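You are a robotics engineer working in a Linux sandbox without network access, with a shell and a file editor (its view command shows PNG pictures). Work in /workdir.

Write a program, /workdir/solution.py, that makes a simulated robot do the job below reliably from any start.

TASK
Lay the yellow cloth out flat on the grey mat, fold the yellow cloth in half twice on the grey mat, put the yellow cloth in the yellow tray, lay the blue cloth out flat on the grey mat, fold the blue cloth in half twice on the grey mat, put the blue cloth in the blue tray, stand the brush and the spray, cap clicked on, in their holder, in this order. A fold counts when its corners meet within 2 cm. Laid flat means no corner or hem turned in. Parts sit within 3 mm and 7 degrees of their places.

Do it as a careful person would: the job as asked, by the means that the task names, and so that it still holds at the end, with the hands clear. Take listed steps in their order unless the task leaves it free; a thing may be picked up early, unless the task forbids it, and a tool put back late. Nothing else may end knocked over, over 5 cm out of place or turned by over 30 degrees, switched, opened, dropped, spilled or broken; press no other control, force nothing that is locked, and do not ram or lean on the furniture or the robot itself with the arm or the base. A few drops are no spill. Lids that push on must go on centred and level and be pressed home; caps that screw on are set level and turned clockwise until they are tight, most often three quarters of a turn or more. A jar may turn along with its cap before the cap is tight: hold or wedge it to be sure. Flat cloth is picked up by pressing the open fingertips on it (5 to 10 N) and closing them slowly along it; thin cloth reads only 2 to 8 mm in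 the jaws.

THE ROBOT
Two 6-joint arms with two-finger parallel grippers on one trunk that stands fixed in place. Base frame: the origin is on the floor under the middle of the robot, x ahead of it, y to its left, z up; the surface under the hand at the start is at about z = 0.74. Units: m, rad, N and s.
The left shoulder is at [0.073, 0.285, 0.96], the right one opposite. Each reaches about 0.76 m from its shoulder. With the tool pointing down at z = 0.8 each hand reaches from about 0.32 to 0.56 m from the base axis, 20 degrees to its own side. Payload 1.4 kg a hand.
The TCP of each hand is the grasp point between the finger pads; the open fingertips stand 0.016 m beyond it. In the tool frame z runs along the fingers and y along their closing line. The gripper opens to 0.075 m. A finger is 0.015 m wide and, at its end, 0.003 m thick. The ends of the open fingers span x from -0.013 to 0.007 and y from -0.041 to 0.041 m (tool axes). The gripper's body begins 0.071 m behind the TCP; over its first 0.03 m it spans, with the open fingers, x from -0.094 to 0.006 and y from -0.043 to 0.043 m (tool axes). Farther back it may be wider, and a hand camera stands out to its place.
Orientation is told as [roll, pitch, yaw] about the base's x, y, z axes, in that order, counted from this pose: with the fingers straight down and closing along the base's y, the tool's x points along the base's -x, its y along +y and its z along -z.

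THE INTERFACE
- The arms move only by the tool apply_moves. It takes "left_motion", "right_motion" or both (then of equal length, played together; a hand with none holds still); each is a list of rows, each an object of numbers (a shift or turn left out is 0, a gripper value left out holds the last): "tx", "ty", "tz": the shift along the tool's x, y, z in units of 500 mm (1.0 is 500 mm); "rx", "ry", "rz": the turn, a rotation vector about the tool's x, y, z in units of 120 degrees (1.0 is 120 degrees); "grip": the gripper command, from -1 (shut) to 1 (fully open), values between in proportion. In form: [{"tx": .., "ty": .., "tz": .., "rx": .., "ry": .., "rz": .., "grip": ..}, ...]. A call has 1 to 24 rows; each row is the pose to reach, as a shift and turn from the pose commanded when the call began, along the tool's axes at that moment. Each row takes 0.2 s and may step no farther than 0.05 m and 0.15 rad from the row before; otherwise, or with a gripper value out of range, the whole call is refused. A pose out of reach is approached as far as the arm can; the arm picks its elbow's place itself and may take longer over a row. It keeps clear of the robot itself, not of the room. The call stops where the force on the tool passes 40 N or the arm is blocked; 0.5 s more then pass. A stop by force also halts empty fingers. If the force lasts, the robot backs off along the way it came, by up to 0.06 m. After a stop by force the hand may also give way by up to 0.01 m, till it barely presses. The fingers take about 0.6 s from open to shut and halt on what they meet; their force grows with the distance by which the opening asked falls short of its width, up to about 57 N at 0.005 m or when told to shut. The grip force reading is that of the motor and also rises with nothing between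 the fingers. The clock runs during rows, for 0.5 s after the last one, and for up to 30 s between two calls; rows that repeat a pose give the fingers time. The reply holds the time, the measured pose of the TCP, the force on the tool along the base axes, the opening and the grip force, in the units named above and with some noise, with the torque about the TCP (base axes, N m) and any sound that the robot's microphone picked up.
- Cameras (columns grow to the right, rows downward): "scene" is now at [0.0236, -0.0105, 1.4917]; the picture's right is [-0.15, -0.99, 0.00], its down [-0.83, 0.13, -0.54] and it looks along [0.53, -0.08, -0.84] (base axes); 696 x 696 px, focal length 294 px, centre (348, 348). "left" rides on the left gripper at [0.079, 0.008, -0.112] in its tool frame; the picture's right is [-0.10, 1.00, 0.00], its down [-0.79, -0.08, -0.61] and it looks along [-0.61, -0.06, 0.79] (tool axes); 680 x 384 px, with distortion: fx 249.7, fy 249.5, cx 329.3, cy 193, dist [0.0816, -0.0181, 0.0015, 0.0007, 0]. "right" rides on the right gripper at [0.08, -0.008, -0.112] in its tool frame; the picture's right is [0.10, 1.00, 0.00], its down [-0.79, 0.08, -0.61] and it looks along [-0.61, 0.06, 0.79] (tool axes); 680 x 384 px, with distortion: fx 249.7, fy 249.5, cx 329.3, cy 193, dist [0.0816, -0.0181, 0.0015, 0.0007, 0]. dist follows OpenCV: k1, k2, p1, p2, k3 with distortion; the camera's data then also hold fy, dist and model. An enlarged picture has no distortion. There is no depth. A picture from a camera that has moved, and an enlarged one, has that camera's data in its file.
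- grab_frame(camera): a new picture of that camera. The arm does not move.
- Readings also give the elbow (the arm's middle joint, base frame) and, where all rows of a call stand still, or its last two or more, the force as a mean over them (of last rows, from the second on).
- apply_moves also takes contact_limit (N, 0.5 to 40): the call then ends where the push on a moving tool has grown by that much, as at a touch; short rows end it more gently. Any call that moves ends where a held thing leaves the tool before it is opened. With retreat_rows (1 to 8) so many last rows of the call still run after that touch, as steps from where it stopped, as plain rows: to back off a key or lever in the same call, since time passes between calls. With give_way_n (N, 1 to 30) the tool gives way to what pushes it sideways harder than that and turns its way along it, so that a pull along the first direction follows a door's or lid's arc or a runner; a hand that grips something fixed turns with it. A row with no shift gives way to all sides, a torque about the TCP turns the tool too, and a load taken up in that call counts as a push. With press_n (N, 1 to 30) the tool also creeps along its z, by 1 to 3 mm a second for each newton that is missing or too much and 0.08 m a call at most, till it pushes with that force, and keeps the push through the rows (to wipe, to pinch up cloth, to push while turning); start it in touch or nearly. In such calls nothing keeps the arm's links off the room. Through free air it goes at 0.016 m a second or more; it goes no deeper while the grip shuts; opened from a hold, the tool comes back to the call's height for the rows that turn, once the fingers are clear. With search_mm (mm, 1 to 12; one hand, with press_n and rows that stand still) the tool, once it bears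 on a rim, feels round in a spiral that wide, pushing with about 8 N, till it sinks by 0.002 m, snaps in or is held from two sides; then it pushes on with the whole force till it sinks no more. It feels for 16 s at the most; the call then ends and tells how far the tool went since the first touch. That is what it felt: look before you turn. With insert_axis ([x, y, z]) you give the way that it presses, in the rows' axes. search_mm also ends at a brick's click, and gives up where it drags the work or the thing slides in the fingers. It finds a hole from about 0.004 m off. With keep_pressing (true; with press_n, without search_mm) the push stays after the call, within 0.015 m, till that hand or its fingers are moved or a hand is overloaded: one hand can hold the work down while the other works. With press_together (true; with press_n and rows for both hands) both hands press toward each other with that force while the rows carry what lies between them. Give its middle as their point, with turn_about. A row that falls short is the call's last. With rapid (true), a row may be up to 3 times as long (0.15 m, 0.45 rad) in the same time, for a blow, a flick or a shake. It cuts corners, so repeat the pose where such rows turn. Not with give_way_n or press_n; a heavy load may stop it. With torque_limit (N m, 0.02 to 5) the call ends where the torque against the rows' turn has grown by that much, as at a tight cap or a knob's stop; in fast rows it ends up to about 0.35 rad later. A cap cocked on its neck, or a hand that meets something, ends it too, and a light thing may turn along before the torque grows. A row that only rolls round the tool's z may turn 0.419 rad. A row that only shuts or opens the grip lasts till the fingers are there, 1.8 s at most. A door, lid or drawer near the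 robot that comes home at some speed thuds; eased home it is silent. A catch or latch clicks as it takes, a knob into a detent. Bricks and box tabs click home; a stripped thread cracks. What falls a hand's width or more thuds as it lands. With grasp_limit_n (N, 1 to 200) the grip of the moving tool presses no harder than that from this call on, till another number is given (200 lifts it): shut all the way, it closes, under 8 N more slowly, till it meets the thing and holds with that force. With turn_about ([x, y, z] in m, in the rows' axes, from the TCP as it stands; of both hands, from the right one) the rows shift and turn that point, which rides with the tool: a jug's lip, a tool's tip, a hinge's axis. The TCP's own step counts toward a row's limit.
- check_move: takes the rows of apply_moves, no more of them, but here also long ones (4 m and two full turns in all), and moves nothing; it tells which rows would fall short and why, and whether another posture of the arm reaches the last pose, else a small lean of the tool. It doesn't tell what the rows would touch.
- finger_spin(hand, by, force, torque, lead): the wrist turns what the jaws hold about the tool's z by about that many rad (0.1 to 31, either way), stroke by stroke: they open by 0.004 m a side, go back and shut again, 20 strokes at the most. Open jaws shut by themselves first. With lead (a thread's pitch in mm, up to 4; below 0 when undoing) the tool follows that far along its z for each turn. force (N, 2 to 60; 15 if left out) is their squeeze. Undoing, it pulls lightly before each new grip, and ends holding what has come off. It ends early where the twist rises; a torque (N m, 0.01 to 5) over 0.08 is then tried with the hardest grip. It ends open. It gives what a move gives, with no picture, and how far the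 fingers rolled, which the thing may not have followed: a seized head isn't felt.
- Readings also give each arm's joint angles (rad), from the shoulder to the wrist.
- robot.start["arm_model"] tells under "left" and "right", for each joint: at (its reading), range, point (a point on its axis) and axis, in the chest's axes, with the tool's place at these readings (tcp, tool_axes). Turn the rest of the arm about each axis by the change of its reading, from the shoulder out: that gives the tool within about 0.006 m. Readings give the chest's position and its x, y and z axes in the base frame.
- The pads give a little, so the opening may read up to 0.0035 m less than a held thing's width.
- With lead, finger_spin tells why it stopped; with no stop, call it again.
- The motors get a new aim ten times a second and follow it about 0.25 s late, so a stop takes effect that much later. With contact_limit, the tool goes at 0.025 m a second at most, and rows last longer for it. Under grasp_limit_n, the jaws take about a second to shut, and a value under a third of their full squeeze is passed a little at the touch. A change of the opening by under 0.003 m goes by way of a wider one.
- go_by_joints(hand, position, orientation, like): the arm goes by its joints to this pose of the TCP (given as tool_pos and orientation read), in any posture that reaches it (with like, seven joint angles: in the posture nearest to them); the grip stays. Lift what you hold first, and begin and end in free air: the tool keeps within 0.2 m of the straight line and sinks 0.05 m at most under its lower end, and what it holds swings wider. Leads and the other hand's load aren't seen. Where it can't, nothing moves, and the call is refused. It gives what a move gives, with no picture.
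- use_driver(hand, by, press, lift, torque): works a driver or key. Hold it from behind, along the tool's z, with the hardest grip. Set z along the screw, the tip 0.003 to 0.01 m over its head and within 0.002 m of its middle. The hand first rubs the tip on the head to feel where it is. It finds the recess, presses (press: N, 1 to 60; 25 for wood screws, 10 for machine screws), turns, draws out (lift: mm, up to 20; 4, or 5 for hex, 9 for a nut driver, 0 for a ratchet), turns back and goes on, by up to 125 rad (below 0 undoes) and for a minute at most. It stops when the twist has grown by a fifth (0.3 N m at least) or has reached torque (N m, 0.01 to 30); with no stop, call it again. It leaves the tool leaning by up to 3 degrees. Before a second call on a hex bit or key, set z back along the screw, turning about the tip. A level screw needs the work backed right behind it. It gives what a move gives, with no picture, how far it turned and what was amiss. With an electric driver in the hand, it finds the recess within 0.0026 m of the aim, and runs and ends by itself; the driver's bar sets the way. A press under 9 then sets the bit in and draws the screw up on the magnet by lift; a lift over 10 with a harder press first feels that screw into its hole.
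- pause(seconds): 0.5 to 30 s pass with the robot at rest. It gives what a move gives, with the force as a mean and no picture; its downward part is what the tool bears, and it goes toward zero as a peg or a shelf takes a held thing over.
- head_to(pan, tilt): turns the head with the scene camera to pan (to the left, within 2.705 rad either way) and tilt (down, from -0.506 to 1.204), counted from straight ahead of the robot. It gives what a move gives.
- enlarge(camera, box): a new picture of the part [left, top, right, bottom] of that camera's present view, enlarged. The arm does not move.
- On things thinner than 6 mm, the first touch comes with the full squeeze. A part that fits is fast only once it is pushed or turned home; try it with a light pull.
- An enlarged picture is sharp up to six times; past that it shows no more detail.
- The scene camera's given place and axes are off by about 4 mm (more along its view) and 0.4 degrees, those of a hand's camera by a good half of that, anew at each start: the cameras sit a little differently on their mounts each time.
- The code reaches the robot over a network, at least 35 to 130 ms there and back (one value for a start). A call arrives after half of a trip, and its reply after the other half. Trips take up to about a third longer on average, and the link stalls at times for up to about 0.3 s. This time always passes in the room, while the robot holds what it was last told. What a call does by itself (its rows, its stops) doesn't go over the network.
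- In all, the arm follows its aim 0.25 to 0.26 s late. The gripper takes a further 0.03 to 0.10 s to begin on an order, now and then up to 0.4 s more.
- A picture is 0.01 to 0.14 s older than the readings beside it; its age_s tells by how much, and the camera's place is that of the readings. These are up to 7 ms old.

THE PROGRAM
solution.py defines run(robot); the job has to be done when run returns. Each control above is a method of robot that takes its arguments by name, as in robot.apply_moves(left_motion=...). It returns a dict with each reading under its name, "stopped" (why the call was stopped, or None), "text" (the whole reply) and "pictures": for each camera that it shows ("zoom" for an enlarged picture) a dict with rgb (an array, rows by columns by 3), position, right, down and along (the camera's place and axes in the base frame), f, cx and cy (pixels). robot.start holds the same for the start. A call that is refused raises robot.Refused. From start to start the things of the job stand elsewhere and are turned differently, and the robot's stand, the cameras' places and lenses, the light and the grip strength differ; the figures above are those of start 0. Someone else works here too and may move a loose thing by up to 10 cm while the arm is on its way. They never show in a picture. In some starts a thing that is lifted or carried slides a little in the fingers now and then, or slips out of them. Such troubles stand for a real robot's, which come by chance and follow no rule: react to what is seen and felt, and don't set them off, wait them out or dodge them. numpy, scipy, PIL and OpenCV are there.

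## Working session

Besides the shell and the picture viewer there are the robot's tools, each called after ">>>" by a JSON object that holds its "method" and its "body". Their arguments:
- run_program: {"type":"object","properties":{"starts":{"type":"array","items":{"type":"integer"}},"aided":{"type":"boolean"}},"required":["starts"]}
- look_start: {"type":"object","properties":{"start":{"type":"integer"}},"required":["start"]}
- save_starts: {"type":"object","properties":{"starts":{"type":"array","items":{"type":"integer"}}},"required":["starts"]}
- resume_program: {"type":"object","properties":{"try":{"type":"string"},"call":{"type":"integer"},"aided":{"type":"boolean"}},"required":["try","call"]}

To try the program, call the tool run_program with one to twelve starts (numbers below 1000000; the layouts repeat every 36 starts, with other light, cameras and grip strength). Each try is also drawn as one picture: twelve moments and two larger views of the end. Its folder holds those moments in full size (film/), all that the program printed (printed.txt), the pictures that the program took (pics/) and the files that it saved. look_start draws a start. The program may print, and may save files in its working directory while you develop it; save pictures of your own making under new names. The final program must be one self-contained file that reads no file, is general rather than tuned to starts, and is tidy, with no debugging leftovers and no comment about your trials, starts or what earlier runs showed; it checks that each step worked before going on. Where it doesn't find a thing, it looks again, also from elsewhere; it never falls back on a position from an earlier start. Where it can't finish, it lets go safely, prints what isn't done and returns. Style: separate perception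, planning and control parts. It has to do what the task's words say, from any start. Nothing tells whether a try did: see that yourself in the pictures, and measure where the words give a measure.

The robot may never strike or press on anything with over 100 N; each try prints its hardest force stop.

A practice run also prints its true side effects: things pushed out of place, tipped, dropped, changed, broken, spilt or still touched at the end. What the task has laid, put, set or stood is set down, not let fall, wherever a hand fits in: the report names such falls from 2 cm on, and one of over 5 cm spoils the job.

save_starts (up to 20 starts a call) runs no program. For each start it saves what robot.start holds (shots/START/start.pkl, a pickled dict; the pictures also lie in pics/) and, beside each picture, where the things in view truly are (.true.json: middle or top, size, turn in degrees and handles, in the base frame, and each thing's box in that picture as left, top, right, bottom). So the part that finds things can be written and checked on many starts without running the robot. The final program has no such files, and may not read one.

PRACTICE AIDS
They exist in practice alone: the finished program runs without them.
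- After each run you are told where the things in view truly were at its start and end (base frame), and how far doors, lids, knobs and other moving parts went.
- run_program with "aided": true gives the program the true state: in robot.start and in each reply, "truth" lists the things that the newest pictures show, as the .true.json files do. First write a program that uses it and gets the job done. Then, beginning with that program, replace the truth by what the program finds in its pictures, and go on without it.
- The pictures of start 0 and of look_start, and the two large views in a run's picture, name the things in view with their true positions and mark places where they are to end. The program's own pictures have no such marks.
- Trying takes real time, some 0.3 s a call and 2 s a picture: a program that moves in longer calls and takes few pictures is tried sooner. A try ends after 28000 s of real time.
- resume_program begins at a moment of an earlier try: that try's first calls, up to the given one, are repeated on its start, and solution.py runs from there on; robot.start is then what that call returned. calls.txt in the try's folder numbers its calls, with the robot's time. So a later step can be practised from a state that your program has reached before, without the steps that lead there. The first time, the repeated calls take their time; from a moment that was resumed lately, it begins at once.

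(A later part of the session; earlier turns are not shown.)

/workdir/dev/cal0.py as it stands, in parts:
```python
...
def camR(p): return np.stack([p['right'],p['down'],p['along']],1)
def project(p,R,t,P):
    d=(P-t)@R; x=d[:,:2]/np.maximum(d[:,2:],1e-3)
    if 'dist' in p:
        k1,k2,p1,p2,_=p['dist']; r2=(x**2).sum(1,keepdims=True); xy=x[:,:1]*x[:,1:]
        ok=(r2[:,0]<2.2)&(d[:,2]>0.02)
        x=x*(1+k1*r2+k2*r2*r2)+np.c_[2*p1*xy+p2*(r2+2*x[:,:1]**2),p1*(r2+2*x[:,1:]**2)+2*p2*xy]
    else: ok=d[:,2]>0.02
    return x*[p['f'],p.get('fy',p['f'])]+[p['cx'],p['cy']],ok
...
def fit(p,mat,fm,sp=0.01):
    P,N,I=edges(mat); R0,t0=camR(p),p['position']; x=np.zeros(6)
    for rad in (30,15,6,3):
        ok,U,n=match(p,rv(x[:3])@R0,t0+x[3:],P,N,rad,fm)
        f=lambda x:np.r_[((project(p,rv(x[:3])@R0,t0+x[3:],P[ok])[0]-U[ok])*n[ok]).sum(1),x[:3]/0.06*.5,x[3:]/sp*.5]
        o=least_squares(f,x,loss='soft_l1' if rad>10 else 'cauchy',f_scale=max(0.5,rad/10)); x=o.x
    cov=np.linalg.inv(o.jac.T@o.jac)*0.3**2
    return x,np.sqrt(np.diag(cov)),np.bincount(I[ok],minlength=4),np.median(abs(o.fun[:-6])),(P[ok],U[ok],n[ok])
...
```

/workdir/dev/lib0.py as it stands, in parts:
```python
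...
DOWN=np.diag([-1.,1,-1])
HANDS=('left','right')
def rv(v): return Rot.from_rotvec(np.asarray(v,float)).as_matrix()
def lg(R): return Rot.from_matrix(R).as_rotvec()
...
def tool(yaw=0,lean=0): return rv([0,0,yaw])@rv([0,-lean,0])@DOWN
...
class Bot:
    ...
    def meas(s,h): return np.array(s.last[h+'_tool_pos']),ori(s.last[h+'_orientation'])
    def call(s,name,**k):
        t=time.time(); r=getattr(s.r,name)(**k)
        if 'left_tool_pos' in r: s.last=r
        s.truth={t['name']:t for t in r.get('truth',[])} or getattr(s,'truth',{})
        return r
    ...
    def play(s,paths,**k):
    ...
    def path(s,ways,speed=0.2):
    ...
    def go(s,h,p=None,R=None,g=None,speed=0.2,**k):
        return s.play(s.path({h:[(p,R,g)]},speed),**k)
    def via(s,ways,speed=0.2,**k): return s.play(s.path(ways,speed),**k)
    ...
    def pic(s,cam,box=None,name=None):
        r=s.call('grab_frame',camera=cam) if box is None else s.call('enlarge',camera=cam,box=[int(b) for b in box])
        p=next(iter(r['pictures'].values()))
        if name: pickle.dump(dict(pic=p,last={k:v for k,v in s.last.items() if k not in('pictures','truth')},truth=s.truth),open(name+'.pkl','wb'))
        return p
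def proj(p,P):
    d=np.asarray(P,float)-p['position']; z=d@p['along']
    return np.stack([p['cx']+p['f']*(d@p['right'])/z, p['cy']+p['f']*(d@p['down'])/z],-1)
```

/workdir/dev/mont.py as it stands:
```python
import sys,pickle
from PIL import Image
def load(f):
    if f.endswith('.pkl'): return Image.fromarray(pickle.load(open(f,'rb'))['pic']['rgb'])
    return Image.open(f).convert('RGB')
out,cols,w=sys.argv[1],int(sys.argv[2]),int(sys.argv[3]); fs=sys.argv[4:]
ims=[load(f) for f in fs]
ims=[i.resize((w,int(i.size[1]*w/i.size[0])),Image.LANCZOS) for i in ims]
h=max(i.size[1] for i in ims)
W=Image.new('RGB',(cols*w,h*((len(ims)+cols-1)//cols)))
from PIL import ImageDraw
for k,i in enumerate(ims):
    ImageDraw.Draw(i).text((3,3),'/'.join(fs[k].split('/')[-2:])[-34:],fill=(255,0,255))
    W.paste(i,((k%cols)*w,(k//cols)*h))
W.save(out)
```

```bash
cd /workdir; sed -i 's/\*0.165/*0.17/; s#/0.33;#/0.34;#' dev/cal0.py; python3 dev/cal0.py runs/005_start0 runs/005_start1 runs/005_start2 | grep -v "sd [2-9]" | cut -c1-100 | awk '/scene/ || NR%2==0'
cat > dev/cal1.py <<'E'
import sys; sys.path.insert(0,'/workdir/dev')
from cal0 import *
def chain(h,q):
    s=1 if h=='left' else -1
    R=rv([0,0,-s*q[0]]); o=[np.array([0.06,0.3*s,0.96])]; a=[np.array([0,0,-s*1.])]
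    o.append(o[0]+R@[0.02,0,0]); a.append(R[:,1]); R=R@rv([0,q[1],0])
    o.append(o[1]+R@[0,0,0.264]); a.append(R[:,1]); R=R@rv([0,q[2]-np.pi/2,0])
    o.append(o[2]+R@[0.245,0,0.06]); a.append(R[:,1]); R=R@rv([0,q[3]-np.pi/2,0])
    o.append(o[3]+R@[0,0,-0.074]); a.append(s*R[:,0]); R=R@rv([s*(q[4]-np.pi/2),0,0])
    o.append(o[4]); a.append(s*R[:,2]); R=R@rv([0,0,s*q[5]])@DOWN
    return o[4]+R@[0.044,0,0.1664],R,np.array(o),np.array(a)
def grav(h,q):
    p,R,o,a=chain(h,q)
    ms=[(1,1.2,(o[1]+o[2])/2),(2,1.0,(o[2]+o[3])/2),(3,0.4,o[4]),(5,0.8,o[4]+R@[0.01,0,0.07])]
    return np.array([sum(np.cross(c-o[i],[0,0,-9.81*m])@a[i] for j,m,c in ms if j>=i) for i in range(6)])
if __name__=='__main__':
 for d in sys.argv[1:]:
  F=pickle.load(open(d+'/fit.pk','rb'))
  for h in HANDS:
    G=[f for f in F if f['h']==h]
    for mode in (0,1):
      def pose(x,f):
        p0,R0,_,_=chain(h,f['q']); p1,R1,_,_=chain(h,f['q']+x[:6]+(x[12:18]*grav(h,f['q']) if mode else 0))
        Rc=R0.T@camR(f['p']); tc=R0.T@(f['p']['position']-p0)
        return R1@rv(x[6:9])@Rc,p1+R1@(tc+x[9:12])
      def res(x):
        r=[]
        for f in G:
            R,t=pose(x,f); P,U,n=f['M']; r.append(((project(f['p'],R,t,P)[0]-U)*n).sum(1)/5)
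        return np.r_[np.concatenate(r),x[:6]/0.05*.3,x[6:9]/0.004*.3,x[9:12]/0.002*.3,x[12:]/0.02*.3]
      o=least_squares(res,np.zeros(18),loss='soft_l1',f_scale=0.3); x=o.x
      print(d,h,'off',np.degrees(x[:6]).round(2),'cam',np.degrees(x[6:9]).round(2),(x[9:12]*1e3).round(1),'sag',np.degrees(x[12:]).round(2),'rms px',(5*np.sqrt((o.fun[:-18]**2).mean())).round(2))
      if mode==0:
       E=[]
       for f in G:
        if f['sd'][3:].max()>0.001: continue
        R,t=pose(x,f); Rt=rv(f['x'][:3])@camR(f['p']); tt=f['p']['position']+f['x'][3:]
        l=camR(f['p']).T@(f['tp']-f['p']['position'])
        E.append(np.r_[np.degrees(lg(Rt@R.T)),(Rt@l+tt-R@l-t)*1e3])
       print('   resid rms',np.sqrt((np.array(E)**2).mean(0)).round(2))
E
python3 dev/cal1.py runs/005_start0 runs/005_start1 runs/005_start2
```

```text
scene [-0.06  0.31 -0.01] [-1.9 -1.8 -1.4] [60 60 49 58] 0.05804316172963589
l [ 0.39  0.37  1.85  0.8   1.44 -0.81] rot [0.3 1.  0.2] tcp [-4.   3.6 -1.4] sd 0.6 [36 28 49 43] 
l [ 0.56  0.83  1.    1.13  1.51 -0.38] rot [0.4 1.4 0.1] tcp [-3.3  5.  -1.4] sd 0.4 [49 52  5 29] 
l [ 0.63  0.69  1.24  0.74  1.24 -0.56] rot [ 0.6  1.6 -0.1] tcp [-3.7  3.3 -5.2] sd 1.0 [60 28  0 1
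l [0.44 0.23 1.84 0.6  1.72 0.27] rot [ 0.4  1.4 -0.2] tcp [-3.1  0.3 -3.3] sd 0.9 [34 60 30  0] 0.0
l [ 0.46  0.66  1.37  1.    1.52 -0.52] rot [ 0.3  1.2 -0.2] tcp [-3.1  2.1 -0.7] sd 0.3 [37 47 37 4
l [0.91 0.14 1.74 0.96 1.74 0.5 ] rot [ 0.5  1.5 -0.4] tcp [-4.2  2.8 -3.5] sd 0.5 [55 48 46 34] 0.0
r [1.08 0.62 1.44 0.93 1.71 0.77] rot [-1.5 -1.2  1.8] tcp [ 3.2  3.4 -1.7] sd 0.4 [45 32 49 42] 0.0
r [0.51 0.07 1.98 0.67 1.66 0.19] rot [-1.7 -1.7  1.3] tcp [1.2 0.9 2.7] sd 1.0 [39 47 49  0] 0.05
r [ 0.52 -0.03  2.28  0.5   1.41 -0.38] rot [-1.7 -2.2  1.6] tcp [3.7 1.4 2.5] sd 0.5 [54 43 38 57] 
r [0.51 0.27 1.95 0.74 1.63 0.35] rot [-1.3 -1.8  2. ] tcp [1.7 1.8 0.4] sd 0.5 [54 37 39 29] 0.07
r [0.48 0.39 1.73 0.56 1.77 0.37] rot [-1.6 -1.4  1.5] tcp [0.6 1.3 2.7] sd 1.0 [24 60 27  0] 0.07
scene [-0.06  0.25  0.28] [  7.7  -5.6 -11.1] [60 60 52 60] 0.11525099910821701
l [ 0.11  0.29  1.95  0.82  1.41 -1.09] rot [ 1.  -1.6  2.8] tcp [-3.9  3.   4.1] sd 0.5 [31 33 51 5
l [ 0.37  0.62  1.36  1.    1.48 -0.58] rot [ 0.9 -1.6  2.9] tcp [-3.5  0.8  3.3] sd 0.4 [49 56  6 2
l [ 0.43  0.48  1.55  0.7   1.16 -0.75] rot [ 0.4 -0.5  2.6] tcp [-4.2 -0.3  3. ] sd 1.5 [60 25  0 1
l [0.15 0.13 1.96 0.56 1.59 0.03] rot [-0.3 -1.9  2.6] tcp [-5.3 -0.8  5.1] sd 1.1 [31 60 27  0] 0.0
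l [ 0.24  0.53  1.58  0.94  1.49 -0.74] rot [ 1.  -1.8  2.6] tcp [-3.7  0.2  4. ] sd 0.4 [37 49 34 4
l [ 0.66 -0.14  2.02  0.93  1.66  0.26] rot [ 0.5 -2.   2.4] tcp [-2.2 -5.3  2.9] sd 0.5 [60 51 44 2
r [0.62 0.89 0.86 1.29 1.7  0.89] rot [-1.1  0.4 -2. ] tcp [-0.6  2.4  1.8] sd 0.7 [40 53 17  0] 0.0
r [ 0.97  0.95  0.86  1.19  1.53 -0.31] rot [-1.   1.1 -2.4] tcp [-7.8 -3.4  1.6] sd 0.8 [ 0 41 31 3
r [1.02 0.45 1.58 0.84 1.63 0.24] rot [-0.6  0.6 -2.3] tcp [-7.3 -1.3  1.1] sd 0.5 [49 38 41 51] 0.0
r [0.99 0.55 1.15 0.96 1.6  0.05] rot [-0.3  0.9 -2.5] tcp [-7.6 -0.8 -1.8] sd 1.8 [ 0 55 52 18] 0.0
r [0.68 0.61 1.39 0.72 1.85 0.55] rot [-0.2  0.1 -2. ] tcp [-4.7  2.5 -0.1] sd 0.9 [26 60 26  0] 0.0
r [ 0.65  0.52  1.44  1.04  1.48 -0.6 ] rot [-0.9  1.  -2.1] tcp [-7.6 -2.6  3.3] sd 0.6 [60 31 43 4
scene [ 0.12  0.21 -0.12] [-6.  -0.   2.8] [60 60 54 60] 0.10511757894582895
l [ 0.09  0.65  1.4   1.    1.4  -1.13] rot [-0.  -0.8  0.1] tcp [-3.9  2.2 -2.6] sd 0.6 [24 29 53 4
l [0.57 1.02 0.61 1.37 1.65 0.53] rot [ 0.1 -1.   0.1] tcp [-3.1 -4.8 -3.3] sd 0.4 [54 41 45  0] 0.0
l [0.33 0.65 1.43 0.51 1.77 0.31] rot [-0.1 -0.8 -0.1] tcp [-3.  -4.4 -3.8] sd 0.5 [29 60 26  0] 0.0
l [0.39 0.45 1.45 0.8  1.77 0.4 ] rot [-0.1 -1.  -0.1] tcp [-3.3 -5.1 -3.1] sd 0.6 [37 60 34  0] 0.0
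l [ 0.17  0.07  1.82  1.08  1.35 -0.91] rot [-0.  -0.8  0. ] tcp [-4.   2.1 -1.6] sd 0.7 [42 43 49 4
l [ 0.26 -0.13  2.02  0.84  1.22 -0.68] rot [-0.1 -0.9 -0.1] tcp [-4.5  1.4 -2.8] sd 0.8 [54 60  4 3
r [ 0.6   0.48  1.68  0.6   1.45 -0.29] rot [-1.   0.8  2.2] tcp [-2.8 -8.8 -3.3] sd 0.4 [60 38 41 6
r [0.59 0.8  1.12 1.04 1.65 0.42] rot [-0.6  1.1  2.6] tcp [-4.4 -4.7 -2. ] sd 0.5 [56 36 39 34] 0.0
r [0.56 1.08 0.54 1.06 1.81 0.44] rot [-1.3  1.6  2.4] tcp [-5.  -4.9 -4.5] sd 0.9 [25 60 28  0] 0.0
r [ 0.53  0.95  0.68  1.37  1.46 -0.72] rot [-0.1  0.6  2.4] tcp [-0.8 -5.4 -1.6] sd 0.6 [60 27 47 4
r [ 0.83  0.65  1.34  0.64  1.36 -0.34] rot [-1.6  0.9  2.2] tcp [-3.4 -9.1 -7.3] sd 0.8 [ 0 39 48 3
r [ 0.73  0.68  1.44  0.65  1.52 -0.14] rot [-1.1  1.   2.4] tcp [-3.3 -7.2 -4.2] sd 0.4 [45 36 44 5
r [ 0.72  0.45  1.3   1.2   1.54 -0.17] rot [-0.6  0.9  2.2] tcp [-3.2 -7.2 -2.2] sd 0.7 [60 32 50 3
runs/005_start0 left off [-0.22  1.09  0.58 -0.19  0.31 -0.17] cam [ 0.16  0.09 -0.02] [-1.4  2.5 -9. ] sag [0. 0. 0. 0. 0. 0.] rms px 1.34
   resid rms [0.21 0.33 0.25 2.47 2.03 2.21]
runs/005_start0 left off [-0.36  0.19 -1.68  1.38  0.45 -0.39] cam [ 0.21 -0.03  0.01] [-0.1  0.2  2.1] sag [-0.    0.01  0.27  0.89  3.27 -0.03] rms px 1.06
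runs/005_start0 right off [ 0.32  0.1  -0.52 -0.88  0.2  -1.87] cam [ 0.43 -0.59 -0.03] [5.1 0.6 0.8] sag [0. 0. 0. 0. 0. 0.] rms px 0.8
   resid rms [0.4  0.28 0.23 1.26 2.18 1.2 ]
runs/005_start0 right off [ 0.58 -2.56  1.56 -1.35  0.42 -1.67] cam [ 0.51 -0.21 -0.03] [2.5 0.5 6.7] sag [-0.    0.13 -0.17  0.93  1.78 -0.03] rms px 0.67
runs/005_start1 left off [ 0.26 -0.44  1.43 -2.41  1.06  2.71] cam [-0.07 -0.25 -0.01] [ 3.5 -0.3 -7.6] sag [0. 0. 0. 0. 0. 0.] rms px 1.08
   resid rms [0.24 0.34 0.21 2.08 1.15 1.34]
runs/005_start1 left off [ 0.27 -3.2   2.71 -2.58  1.01  2.82] cam [-0.04  0.08 -0.01] [ 1.7  0.7 -1.9] sag [ 0.    0.15 -0.01  0.38  1.53 -0.01] rms px 0.76
runs/005_start1 right off [-0.26  0.77  0.47 -0.19  1.08  1.98] cam [-0.09  0.2  -0.  ] [  0.7   2.2 -12. ] sag [0. 0. 0. 0. 0. 0.] rms px 1.12
   resid rms [0.19 0.52 0.28 0.88 1.66 2.54]
runs/005_start1 right off [-0.19  0.91 -1.11 -0.67  1.14  2.02] cam [-0.12  0.27  0.01] [  0.    1.8 -13.7] sag [ 0.   -0.02  0.49 -0.63 -1.14 -0.15] rms px 1.08
runs/005_start2 left off [ 0.09  0.5  -0.07 -0.73 -0.01  0.14] cam [ 0.08 -0.3   0.05] [ 6.2 -1.7 -2.2] sag [0. 0. 0. 0. 0. 0.] rms px 0.68
   resid rms [0.18 0.42 0.13 2.22 1.03 0.88]
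runs/005_start2 left off [ 0.13 -1.81  0.74 -0.79  0.08  0.19] cam [ 0.3  -0.16  0.03] [ 5.5 -0.4  4.3] sag [ 0.    0.1   0.03  0.54  1.8  -0.01] rms px 0.54
runs/005_start2 right off [-0.2   0.98 -0.4   0.71  0.13 -2.55] cam [-0.15  0.13  0.04] [-0.6 -3.  -5.1] sag [0. 0. 0. 0. 0. 0.] rms px 1.38
   resid rms [0.27 0.4  0.27 0.82 1.5  2.6 ]
runs/005_start2 right off [-0.24  3.27 -4.76  1.36  0.12 -2.56] cam [-0.09 -0.3   0.01] [ 1.7 -2.3 -6.8] sag [ 0.   -0.15  0.75 -0.6  -0.05  0.  ] rms px 1.19
```

```bash
cd /workdir; cat >> dev/lib0.py <<'E'
def gw(w): return float(np.clip(w/0.0375-1,-1,1))
def zoom(b,P,half,name=None):
    r=b.last; 
    p=b.scene; u,v=proj(p,P); h=max(58,half*p['f']/((np.array(P)-p['position'])@p['along']))
    return b.pic('scene',[u-h,v-h,u+h,v+h],name)
def tips(R,w): return [R@np.array([x,s*(w/2+0.002),0.016]) for x in(-0.011,0.005) for s in(-1,1)]
def pinch(b,tg,w=0.035,press=6,rows=8,z=0.74):
    # tg: hand -> (xy,R)
    T={h:np.r_[xy[:2],z]-R@[0,0,0.016] for h,(xy,R) in tg.items()}
    b.via({h:[(T[h]+[0,0,0.07],R,gw(w)),(T[h]+[0,0,0.015],R,gw(w))] for h,(xy,R) in tg.items()})
    for h,(xy,R) in tg.items():
        e=T[h]-b.meas(h)[0]; e[2]=0
        r=b.play({h:[(b.cmd[h][0]+e,R,gw(w))]*2})
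        r=b.play({h:[(b.cmd[h][0],R,gw(w))]*4},press_n=press); print('pressed',b.meas(h)[0]-T[h],r[h+'_force'],r['time_s']); print(r['text'].split('stops so far')[0].split('head pan')[1][:300])
        r=b.play({h:[(b.cmd[h][0],R,gw(w*(1-(k+1)/rows))) for k in range(rows)]+[(b.cmd[h][0],R,-1)]*2},press_n=press)
        print('closed',b.meas(h)[0]-T[h],r[h+'_force'],r[h+'_gripper_width'],r[h+'_gripper_force'],r['time_s'])
E
cat > solution.py <<'E'
import sys; sys.path.insert(0,'/workdir/dev')
from lib0 import *
def run(robot):
    b=Bot(robot); t0=time.time()
    b.truth={t['name']:t for t in robot.start['truth']}
    mat=np.array(b.truth['grey mat']['top'])
    b.via({'left':[([0.27,0.28,0.97],tool(0,0.1),1)],'right':[([0.27,-0.35,0.97],tool(0,0.1),1)]})
    b.call('head_to',pan=0,tilt=1.0)
    b.scene=b.pic('scene')
    def cor(): print(b.truth['yellow cloth'], time.time()-t0)
    C=np.array(b.truth['yellow cloth']['corners']); c=np.array(b.truth['yellow cloth']['centre'])
    A=C[2]; d=c-A; d[2]=0; d/=np.linalg.norm(d)
    R=tool(np.arctan2(d[1],d[0])-np.pi/2,0)
    pinch(b,{'left':(A+d*0.025,R)})
    b.pic('left',None,'a0'); 
    r=b.go('left',b.cmd['left'][0]+[0,0,0.04]); print(r['left_gripper_width']); b.pic('left',None,'a1'); cor()
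    r=b.go('left',[0.43,0.1,1.08],tool(-0.5,0.6)); print(r['left_gripper_width']);b.pic('left',None,'a2'); zoom(b,[0.43,0.1,0.9],0.2,'a3'); cor()
    r=b.go('left',[0.45,0.05,1.12],tool(-0.5,0.9)); print(r['left_gripper_width']); zoom(b,[0.43,0.05,0.9],0.2,'a4'); cor()
    r=b.call('pause',seconds=2);  zoom(b,[0.43,0.05,0.9],0.2,'a5'); cor()
    b.pic('right',None,'a6')
    r=b.via({'left':[([0.53,-0.05,1.08],tool(-0.5,0.8),-1),([0.45,0.02,0.9],tool(-0.5,0.3),-1),([0.33,0.13,0.77],tool(-0.5,0.0),-1)]},speed=0.12); cor()
    r=b.go('left',g=0); b.via({'left':[([0.33,0.13,0.85],None,0),([0.27,0.28,0.97],tool(0,0.1),1)]})
    zoom(b,mat,0.25,'a7'); cor()
E
```

```text
(no output)
```

>>> {"method": "run_program", "body": {"starts": [0], "aided": true}}

```text
start 0: the program ran to its end; ended at 25 s after 22 calls; force stops 0; side effects: none; picture: runs/006_start0/film.png
truly, at the start (base frame, m): yellow cloth middle [0.34, 0.263, 0.753]; grey mat top [0.433, 0.01, 0.74], turned -90.0 degrees; yellow tray top [0.573, 0.282, 0.744], turned -90.0 degrees; blue cloth middle [0.4, -0.291, 0.752]; blue tray top [0.573, -0.262, 0.744], turned -90.0 degrees; screen spray middle [0.371, -0.538, 0.786], turned -27.0 degrees; dust brush middle [0.495, -0.501, 0.787], turned 123.0 degrees; spray cap middle [0.325, -0.314, 0.754], turned 64.0 degrees; parcel box right front ear middle [0.297, -0.701, 0.741], turned to -0.0 degrees (shut 90.0, open 0.0); parcel box inner wall middle [0.418, -0.648, 0.741], turned to -0.0 degrees (shut 90.0, open 0.0); mended phone middle [0.468, -0.565, 0.748], turned -174.0 degrees; parcel box wall top middle [0.418, -0.675, 0.741], turned to -0.0 degrees (shut 90.0, open 0.0); parcel box front wall middle [0.418, -0.703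, 0.741], turned to -0.0 degrees (shut 90.0, open 0.0); parcel box right side middle [0.297, -0.793, 0.741], turned to 0.0 degrees (shut 90.0, open 0.0); parcel box middle [0.418, -0.793, 0.741], turned -180.0 degrees
truly, at the end (base frame, m): yellow cloth middle [0.338, 0.261, 0.753]; grey mat top [0.433, 0.01, 0.74], turned -90.0 degrees; yellow tray top [0.573, 0.282, 0.744], turned -90.0 degrees; blue cloth middle [0.4, -0.291, 0.752]; blue tray top [0.573, -0.262, 0.744], turned -90.0 degrees; screen spray middle [0.371, -0.538, 0.786], turned -27.0 degrees; dust brush middle [0.495, -0.501, 0.787], turned 123.0 degrees; spray cap middle [0.325, -0.314, 0.754], turned 64.0 degrees; mended phone middle [0.468, -0.565, 0.748], turned -174.0 degrees; blue tray middle [0.573, -0.262, 0.75], turned -90.0 degrees; parcel box inner wall middle [0.418, -0.648, 0.741], turned to -0.0 degrees (shut 90.0, open 0.0); parcel box right front ear middle [0.297, -0.701, 0.741], turned to -0.0 degrees (shut 90.0, open 0.0); parcel box wall top middle [0.418, -0.675, 0.741], turned to -0.0 degrees (shut 90.0, open 0.0); yellow tray middle [0.573, 0.282, 0.75], turned -90.0 degrees; parcel box front wall middle [0.418, -0.703, 0.741], turned to -0.0 degrees (shut 90.0, open 0.0)
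truly, parts that move: parcel box right front ear turns from 90 (shut) to 0 (open) degrees: -0 at the start, -0 to -0 on the way, -0 at the end; parcel box inner wall turns from 90 (shut) to 0 (open) degrees: -0 at the start, -0 to -0 on the way, -0 at the end; parcel box wall top turns from 90 (shut) to 0 (open) degrees: -0 at the start, -0 to -0 on the way, -0 at the end; parcel box front wall turns from 90 (shut) to 0 (open) degrees: -0 at the start, -0 to -0 on the way, -0 at the end; parcel box right side turns from 90 (shut) to 0 (open) degrees: 0 at the start, 0 to 0 on the way, 0 at the end
pressed [-0.0006  0.0001  0.0066] [1.0, 0.1, 0.6] 7.7
, tilt: [-0.002, 1.0]
closed [-0.0041  0.0003  0.    ] [-1.2, 0.8, 10.4] 0.0 43.9 11.9
0.0
{'name': 'yellow cloth', 'centre': [0.338, 0.261, 0.753], 'corners': [[0.404, 0.321, 0.742], [0.227, 0.293, 0.741], [0.285, 0.144, 0.741], [0.449, 0.196, 0.742]], 'top_z': 0.788} 19.26926350593567
0.0
{'name': 'yellow cloth', 'centre': [0.338, 0.261, 0.753], 'corners': [[0.404, 0.321, 0.742], [0.227, 0.293, 0.741], [0.285, 0.144, 0.741], [0.449, 0.196, 0.742]], 'top_z': 0.788} 24.374191284179688
0.0
{'name': 'yellow cloth', 'centre': [0.338, 0.261, 0.753], 'corners': [[0.404, 0.321, 0.742], [0.227, 0.293, 0.741], [0.285, 0.144, 0.741], [0.449, 0.196, 0.742]], 'top_z': 0.788} 26.9965238571167
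{'name': 'yellow cloth', 'centre': [0.338, 0.261, 0.753], 'corners': [[0.404, 0.321, 0.742], [0.227, 0.293, 0.741], [0.285, 0.144, 0.741], [0.449, 0.196, 0.742]], 'top_z': 0.788} 29.883570194244385
{'name': 'yellow cloth', 'centre': [0.338, 0.261, 0.753], 'corners': [[0.404, 0.321, 0.742], [0.227, 0.293, 0.741], [0.285, 0.144, 0.741], [0.449, 0.196, 0.742]], 'top_z': 0.788} 32.36725306510925
{'name': 'yellow cloth', 'centre': [0.338, 0.261, 0.753], 'corners': [[0.404, 0.321, 0.742], [0.227, 0.293, 0.741], [0.285, 0.144, 0.741], [0.449, 0.196, 0.742]], 'top_z': 0.788} 36.694459199905396
```

```bash
cd /workdir; python3 dev/mont.py pics/a.png 2 680 runs/006_start0/a[01].pkl; cat runs/006_start0/calls.txt | head -12
```

```text
1 2.0 s apply_moves
2 3.2 s head_to
3 3.3 s grab_frame
4 5.3 s apply_moves
5 6.3 s apply_moves
6 7.7 s apply_moves
7 11.9 s apply_moves
8 12.0 s grab_frame
9 13.0 s apply_moves
10 13.1 s grab_frame
11 15.6 s apply_moves
12 15.7 s grab_frame
```

View /workdir/pics/a.png

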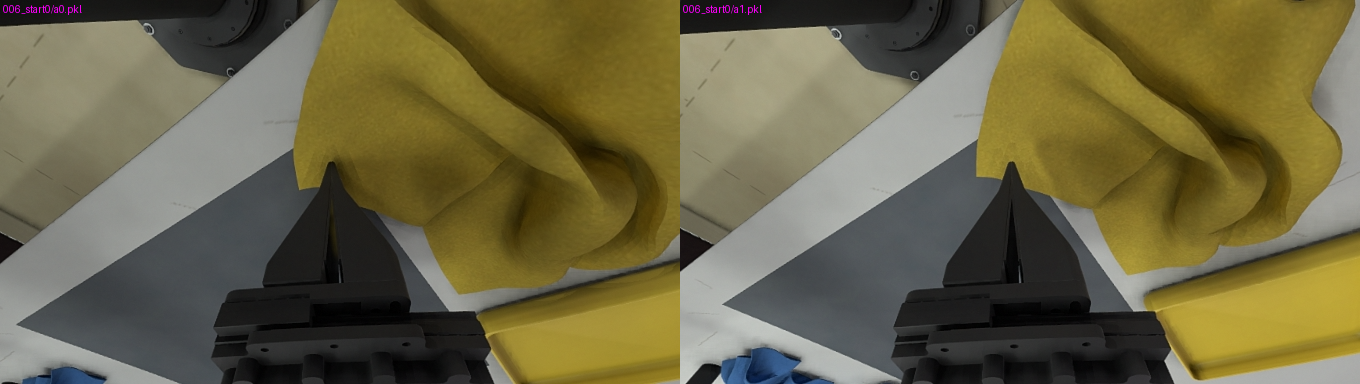

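```bash
cd /workdir; cat >> dev/lib0.py <<'E'
def pinch(b,tg,w=0.035,press=6,rows=8,z=0.74,name=None):
    T={h:np.r_[xy[:2],z]-R@[0,0,0.016] for h,(xy,R) in tg.items()}
    b.via({h:[(T[h]+[0,0,0.07],R,gw(w)),(T[h]+[0,0,0.01],R,gw(w))] for h,(xy,R) in tg.items()})
    for h,(xy,R) in tg.items():
        e=T[h]-b.meas(h)[0]; e[2]=-0.003
        r=b.play({h:[(b.cmd[h][0]+e,R,gw(w))]*2})
        r=b.play({h:[(b.cmd[h][0],R,gw(w))]*10},press_n=press); print(' pressed',(b.meas(h)[0]-T[h])*1e3,r[h+'_force'],end='')
        if name: b.pic(h,[220,80,440,260],name+'a')
        r=b.play({h:[(b.cmd[h][0],b.cmd[h][1],gw(w*(1-(k+1)/rows))) for k in range(rows)]+[(b.cmd[h][0],b.cmd[h][1],-1)]*2},press_n=press)
        print(' closed',(b.meas(h)[0]-T[h])*1e3,r[h+'_force'],r[h+'_gripper_width'],r[h+'_gripper_force'])
        if name: b.pic(h,[220,80,440,260],name+'b')
E
cat > solution.py <<'E'
import sys; sys.path.insert(0,'/workdir/dev')
from lib0 import *
def run(robot):
    b=Bot(robot); t0=time.time()
    b.truth={t['name']:t for t in robot.start['truth']}
    mat=np.array(b.truth['grey mat']['top'])
    b.via({'left':[([0.27,0.28,0.97],tool(0,0.1),1)],'right':[([0.27,-0.35,0.97],tool(0,0.1),1)]})
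    b.call('head_to',pan=0,tilt=1.0)
    b.scene=b.pic('scene')
    for k,(w,ins,press,rows,turn) in enumerate([(0.035,0.03,8,10,0),(0.05,0.04,8,14,0),(0.035,0.035,8,10,1),(0.075,0.055,8,18,0),(0.02,0.025,8,10,0)]):
        C=np.array(b.truth['yellow cloth']['corners']); c=np.array(b.truth['yellow cloth']['centre'])
        A=C[2]; d=c-A; d[2]=0; d/=np.linalg.norm(d)
        R=tool(np.arctan2(d[1],d[0])-np.pi/2-turn*np.pi/2,0)
        print(k,w,ins,press,rows,turn)
        pinch(b,{'left':(A+d*ins,R)},w,press,rows,name=f'p{k}')
        p=b.cmd['left'][0]
        r=b.go('left',p+[0,0,0.04]); b.pic('left',[220,80,440,260],f'p{k}c'); print(' lifted',r['left_gripper_width'],b.truth['yellow cloth']['corners'][2])
        b.go('left',p+[0,0,0.005]); b.via({'left':[(None,None,0.3),(None,None,0.3),(p+[0,0,0.06],None,0.3)]}); b.pic('left')
E
```

```text
(no output)
```

>>> {"method": "run_program", "body": {"starts": [0], "aided": true}}

```text
start 0: the program ran to its end; ended at 94 s after 58 calls; force stops 0; side effects: none; picture: runs/007_start0/film.png
truly, at the start (base frame, m): yellow cloth middle [0.34, 0.263, 0.753]; grey mat top [0.433, 0.01, 0.74], turned -90.0 degrees; yellow tray top [0.573, 0.282, 0.744], turned -90.0 degrees; blue cloth middle [0.4, -0.291, 0.752]; blue tray top [0.573, -0.262, 0.744], turned -90.0 degrees; screen spray middle [0.371, -0.538, 0.786], turned -27.0 degrees; dust brush middle [0.495, -0.501, 0.787], turned 123.0 degrees; spray cap middle [0.325, -0.314, 0.754], turned 64.0 degrees; parcel box right front ear middle [0.297, -0.701, 0.741], turned to -0.0 degrees (shut 90.0, open 0.0); parcel box inner wall middle [0.418, -0.648, 0.741], turned to -0.0 degrees (shut 90.0, open 0.0); mended phone middle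 [0.468, -0.565, 0.748], turned -174.0 degrees; parcel box wall top middle [0.418, -0.675, 0.741], turned to -0.0 degrees (shut 90.0, open 0.0); parcel box front wall middle [0.418, -0.703, 0.741], turned to -0.0 degrees (shut 90.0, open 0.0); parcel box right side middle [0.297, -0.793, 0.741], turned to 0.0 degrees (shut 90.0, open 0.0); parcel box middle [0.418, -0.793, 0.741], turned -180.0 degrees
truly, at the end (base frame, m): yellow cloth middle [0.339, 0.257, 0.751]; grey mat top [0.433, 0.01, 0.74], turned -90.0 degrees; yellow tray top [0.573, 0.282, 0.744], turned -90.0 degrees; blue cloth middle [0.4, -0.291, 0.752]; blue tray top [0.573, -0.262, 0.744], turned -90.0 degrees; screen spray middle [0.371, -0.538, 0.786], turned -27.0 degrees; dust brush middle [0.495, -0.501, 0.787], turned 123.0 degrees; spray cap middle [0.325, -0.314, 0.754], turned 64.0 degrees; yellow tray middle [0.573, 0.282, 0.75], turned -90.0 degrees; mended phone middle [0.468, -0.565, 0.748], turned -174.0 degrees; blue tray middle [0.573, -0.262, 0.75], turned -90.0 degrees; parcel box inner wall middle [0.418, -0.648, 0.741], turned to -0.0 degrees (shut 90.0, open 0.0); parcel box right front ear middle [0.297, -0.701, 0.741], turned to -0.0 degrees (shut 90.0, open 0.0); parcel box wall top middle [0.418, -0.675, 0.741], turned to -0.0 degrees (shut 90.0, open 0.0); parcel box front wall middle [0.418, -0.703, 0.741], turned to -0.0 degrees (shut 90.0, open 0.0)
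truly, parts that move: parcel box right front ear turns from 90 (shut) to 0 (open) degrees: -0 at the start, -0 to -0 on the way, -0 at the end; parcel box inner wall turns from 90 (shut) to 0 (open) degrees: -0 at the start, -0 to -0 on the way, -0 at the end; parcel box wall top turns from 90 (shut) to 0 (open) degrees: -0 at the start, -0 to -0 on the way, -0 at the end; parcel box front wall turns from 90 (shut) to 0 (open) degrees: -0 at the start, -0 to -0 on the way, -0 at the end; parcel box right side turns from 90 (shut) to 0 (open) degrees: 0 at the start, 0 to 0 on the way, 0 at the end
0 0.035 0.03 8 10 0
 pressed [0.4587 0.242  0.    ] [-1.2, 2.1, 9.4]STOP stopped in row 9 (left hand): the held thing left the tool; the commanded pose is now the measured one
 closed [-0.1413  0.642   1.3   ] [0.1, -0.1, 0.5] 0.0039 0.1
 lifted 0.0 [0.281, 0.145, 0.741]
1 0.05 0.04 8 14 0
 pressed [ 0.8362  0.1608 -0.2   ] [-2.8, 1.1, 11.4] closed [ 0.6362 -1.0392 -0.4   ] [1.6, -0.9, 11.9] 0.0042 5.8
 lifted 0.0015 [0.266, 0.167, 0.751]
2 0.035 0.035 8 10 1
 pressed [0.6839 0.0441 0.8   ] [-1.2, 0.9, 12.6]STOP stopped in row 8 (left hand): the held thing left the tool; the commanded pose is now the measured one
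 closed [4.8839 1.1441 2.2   ] [0.9, -0.7, 1.1] 0.0067 0.0
 lifted 0.0015 [0.285, 0.136, 0.78]
3 0.075 0.055 8 18 0
 pressed [-0.3504 -0.1363  0.2   ] [-2.8, -0.9, 10.4] closed [ 0.1496  3.6637 -0.3   ] [0.4, 0.2, 12.1] 0.0027 25.9
 lifted 0.0027 [0.263, 0.177, 0.772]
4 0.02 0.025 8 10 0
 pressed [ 0.8062 -1.7331 -0.1   ] [0.0, 0.4, 10.8] closed [-2.7938 -1.2331  0.    ] [1.8, -0.3, 11.4] 0.0 44.0
 lifted 0.0 [0.312, 0.134, 0.741]
```

```bash
cd /workdir; python3 dev/mont.py pics/a.png 6 320 runs/007_start0/p*.pkl
```

```text
(no output)
```

View /workdir/pics/a.png

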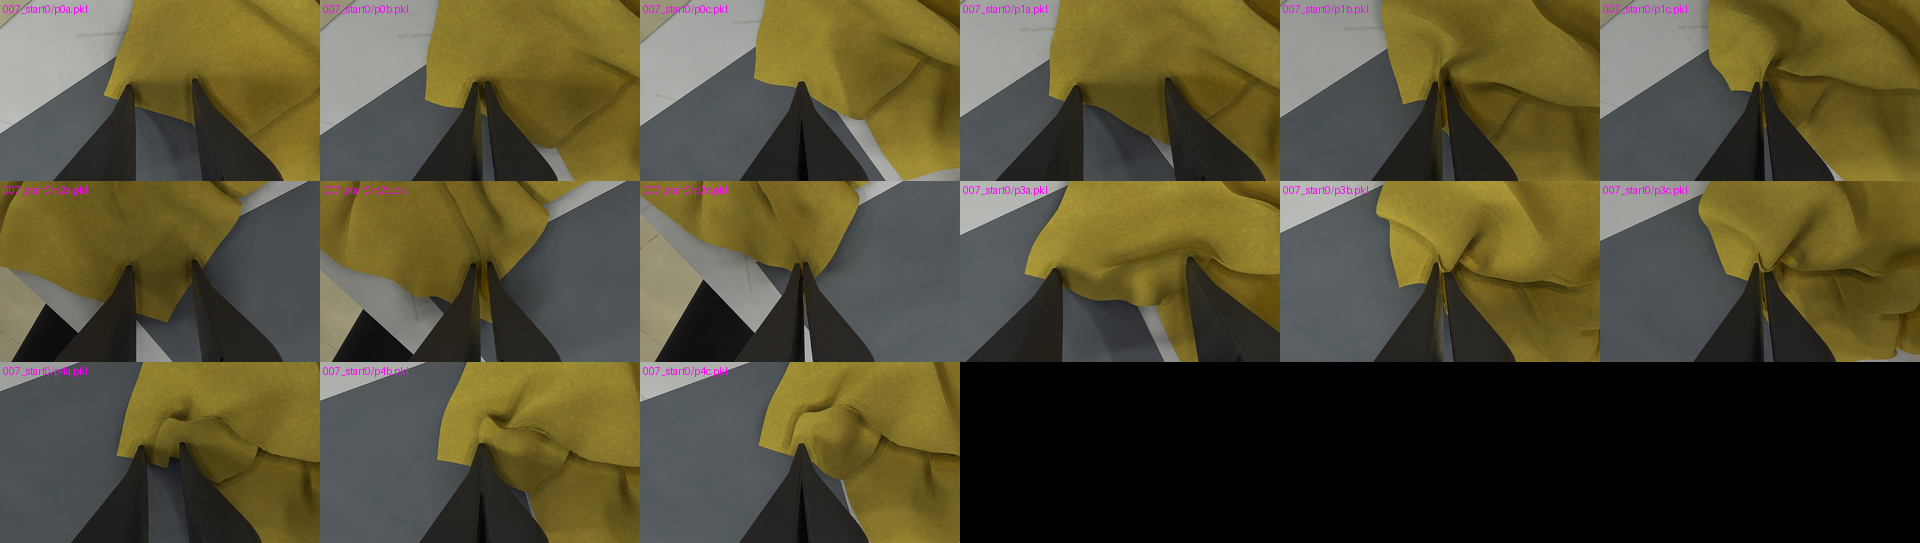

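```bash
cd /workdir; stat -c '%y %n' runs/005_start*/{solution.py,scene.pkl,c27*,film.png} runs/007_start0/{solution.py,p0a.pkl,p4c.pkl,film.png} | cut -c12-19,36-
cat >> dev/lib0.py <<'E'
def pinch(b,tg,w=0.04,press=6,rows=8,z=0.74,name=None):
    T={h:np.r_[xy[:2],z]-R@[0,0,0.016] for h,(xy,R) in tg.items()}
    b.via({h:[(T[h]+[0,0,0.07],R,gw(w)),(T[h]+[0,0,0.01],R,gw(w))] for h,(xy,R) in tg.items()})
    for h,(xy,R) in tg.items():
        e=T[h]-b.meas(h)[0]; e[2]=-0.003
        r=b.play({h:[(b.cmd[h][0]+e,R,gw(w))]*2})
        r=b.play({h:[(b.cmd[h][0],R,gw(w))]*3},press_n=press); print(' pressed',((b.meas(h)[0]-T[h])*1e3).round(1),r[h+'_force'],end='')
        if name: b.pic(h,[220,80,440,260],name+'a')
        r=b.play({h:[(b.cmd[h][0],b.cmd[h][1],gw(w*(1-(k+1)/rows))) for k in range(rows)]+[(b.cmd[h][0],b.cmd[h][1],-1)]*2},press_n=press)
        if r['stopped']: r=b.play({h:[(b.cmd[h][0],b.cmd[h][1],-1)]})
        print(' closed',((b.meas(h)[0]-T[h])*1e3).round(1),r[h+'_force'],r[h+'_gripper_width'],r[h+'_gripper_force'])
        if name: b.pic(h,[220,80,440,260],name+'b')
def start(robot):
    b=Bot(robot)
    b.truth={t['name']:t for t in robot.start.get('truth',[])}
    park(b); b.call('head_to',pan=0,tilt=1.0); b.scene=b.pic('scene'); return b
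def park(b): b.via({'left':[([0.27,0.28,0.97],tool(0,0.1),1)],'right':[([0.27,-0.35,0.97],tool(0,0.1),1)]})
E
cat > solution.py <<'E'
import sys; sys.path.insert(0,'/workdir/dev')
from lib0 import *
def run(robot):
    b=start(robot); t0=time.time()
    mat=np.array(b.truth['grey mat']['top'])
    def cor(): print(b.truth['yellow cloth']['corners'], round(time.time()-t0), b.last['time_s'],b.last['left_gripper_width'])
    C=np.array(b.truth['yellow cloth']['corners']); c=np.array(b.truth['yellow cloth']['centre'])
    A=C[2]; d=c-A; d[2]=0; d/=np.linalg.norm(d)
    R=tool(np.arctan2(d[1],d[0])-np.pi,0)
    pinch(b,{'left':(A+d*0.035,R)})
    r=b.go('left',b.cmd['left'][0]+[0,0,0.04]); cor()
    r=b.go('left',[0.40,0.1,0.95],tool(-1.0,0.3)); 
    r=b.go('left',[0.43,0.1,1.08],tool(-0.5,0.6)); b.pic('left',None,'a2'); zoom(b,[0.43,0.1,0.9],0.2,'a3'); cor()
    r=b.go('left',[0.45,0.05,1.14],tool(-0.5,0.9)); zoom(b,[0.43,0.05,0.9],0.2,'a4'); cor()
    r=b.call('pause',seconds=2);  zoom(b,[0.43,0.05,0.9],0.2,'a5'); cor()
    b.pic('right',None,'a6')
    r=b.via({'left':[([0.53,-0.05,1.08],tool(-0.5,0.8),-1),([0.45,0.02,0.9],tool(-0.5,0.3),-1),([0.33,0.13,0.77],tool(-0.5,0.0),-1)]},speed=0.12); cor()
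    r=b.go('left',g=0); b.via({'left':[([0.33,0.13,0.85],None,0),([0.27,0.28,0.97],tool(0,0.1),1)]})
    zoom(b,mat,0.25,'a7'); cor()
E
```

```text
18:56:14 runs/005_start0/solution.py
18:56:14 runs/005_start1/solution.py
18:56:13 runs/005_start2/solution.py
18:56:21 runs/005_start0/scene.pkl
18:56:21 runs/005_start1/scene.pkl
18:56:20 runs/005_start2/scene.pkl
18:58:04 runs/005_start0/c27_right.pkl
18:58:02 runs/005_start1/c27_right.pkl
18:58:00 runs/005_start2/c27_right.pkl
00:00:00 runs/005_start0/film.png
00:00:00 runs/005_start1/film.png
00:00:00 runs/005_start2/film.png
19:08:07 runs/007_start0/solution.py
19:08:21 runs/007_start0/p0a.pkl
19:11:08 runs/007_start0/p4c.pkl
00:00:00 runs/007_start0/film.png
```

>>> {"method": "run_program", "body": {"starts": [0], "aided": true}}

```text
start 0: the program ran to its end; ended at 34 s after 21 calls; force stops 0; side effects: none; picture: runs/008_start0/film.png
truly, at the start (base frame, m): yellow cloth middle [0.34, 0.263, 0.753]; grey mat top [0.433, 0.01, 0.74], turned -90.0 degrees; yellow tray top [0.573, 0.282, 0.744], turned -90.0 degrees; blue cloth middle [0.4, -0.291, 0.752]; blue tray top [0.573, -0.262, 0.744], turned -90.0 degrees; screen spray middle [0.371, -0.538, 0.786], turned -27.0 degrees; dust brush middle [0.495, -0.501, 0.787], turned 123.0 degrees; spray cap middle [0.325, -0.314, 0.754], turned 64.0 degrees; parcel box right front ear middle [0.297, -0.701, 0.741], turned to -0.0 degrees (shut 90.0, open 0.0); parcel box inner wall middle [0.418, -0.648, 0.741], turned to -0.0 degrees (shut 90.0, open 0.0); mended phone middle [0.468, -0.565, 0.748], turned -174.0 degrees; parcel box wall top middle [0.418, -0.675, 0.741], turned to -0.0 degrees (shut 90.0, open 0.0); parcel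 box front wall middle [0.418, -0.703, 0.741], turned to -0.0 degrees (shut 90.0, open 0.0); parcel box right side middle [0.297, -0.793, 0.741], turned to 0.0 degrees (shut 90.0, open 0.0); parcel box middle [0.418, -0.793, 0.741], turned -180.0 degrees
truly, at the end (base frame, m): yellow cloth middle [0.555, -0.014, 0.756]; grey mat top [0.433, 0.01, 0.74], turned -90.0 degrees; yellow tray top [0.573, 0.282, 0.744], turned -90.0 degrees; blue cloth middle [0.4, -0.291, 0.752]; blue tray top [0.573, -0.262, 0.744], turned -90.0 degrees; screen spray middle [0.371, -0.538, 0.786], turned -27.0 degrees; dust brush middle [0.495, -0.501, 0.787], turned 123.0 degrees; spray cap middle [0.325, -0.314, 0.754], turned 64.0 degrees; mended phone middle [0.468, -0.565, 0.748], turned -174.0 degrees; blue tray middle [0.573, -0.262, 0.75], turned -90.0 degrees; parcel box inner wall middle [0.418, -0.648, 0.741], turned to -0.0 degrees (shut 90.0, open 0.0); parcel box right front ear middle [0.297, -0.701, 0.741], turned to -0.0 degrees (shut 90.0, open 0.0); parcel box wall top middle [0.418, -0.675, 0.741], turned to -0.0 degrees (shut 90.0, open 0.0); yellow tray middle [0.573, 0.282, 0.75], turned -90.0 degrees; parcel box front wall middle [0.418, -0.703, 0.741], turned to -0.0 degrees (shut 90.0, open 0.0)
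truly, parts that move: parcel box right front ear turns from 90 (shut) to 0 (open) degrees: -0 at the start, -0 to -0 on the way, -0 at the end; parcel box inner wall turns from 90 (shut) to 0 (open) degrees: -0 at the start, -0 to -0 on the way, -0 at the end; parcel box wall top turns from 90 (shut) to 0 (open) degrees: -0 at the start, -0 to -0 on the way, -0 at the end; parcel box front wall turns from 90 (shut) to 0 (open) degrees: -0 at the start, -0 to -0 on the way, -0 at the end; parcel box right side turns from 90 (shut) to 0 (open) degrees: 0 at the start, 0 to 0 on the way, 0 at the end
 pressed [-0.1 -0.3  1.5] [-0.2, -0.4, 3.2] closed [ 5.6 -0.2  0.8] [-2.4, 1.1, 9.6] 0.0016 56.5
[[0.404, 0.321, 0.741], [0.241, 0.317, 0.741], [0.28, 0.152, 0.772], [0.449, 0.196, 0.742]] 27 20.4 0.0018
[[0.385, 0.153, 0.775], [0.363, 0.081, 0.763], [0.455, 0.037, 0.816], [0.486, 0.114, 0.834]] 41 24.1 0.0019
[[0.421, 0.071, 0.824], [0.41, -0.012, 0.831], [0.503, -0.017, 0.877], [0.525, 0.065, 0.894]] 45 25.5 0.0019
[[0.415, 0.091, 0.828], [0.399, 0.018, 0.819], [0.498, -0.007, 0.874], [0.522, 0.071, 0.893]] 51 28.2 0.0019
[[0.471, 0.021, 0.782], [0.455, -0.052, 0.77], [0.554, -0.083, 0.82], [0.583, -0.008, 0.842]] 56 30.6 0.0019
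[[0.676, 0.053, 0.741], [0.441, -0.029, 0.742], [0.478, -0.092, 0.742], [0.688, 0.043, 0.741]] 63 33.7 0.0748
```

```bash
cd /workdir; python3 dev/mont.py pics/a.png 3 520 runs/008_start0/a*.pkl
```

```text
(no output)
```

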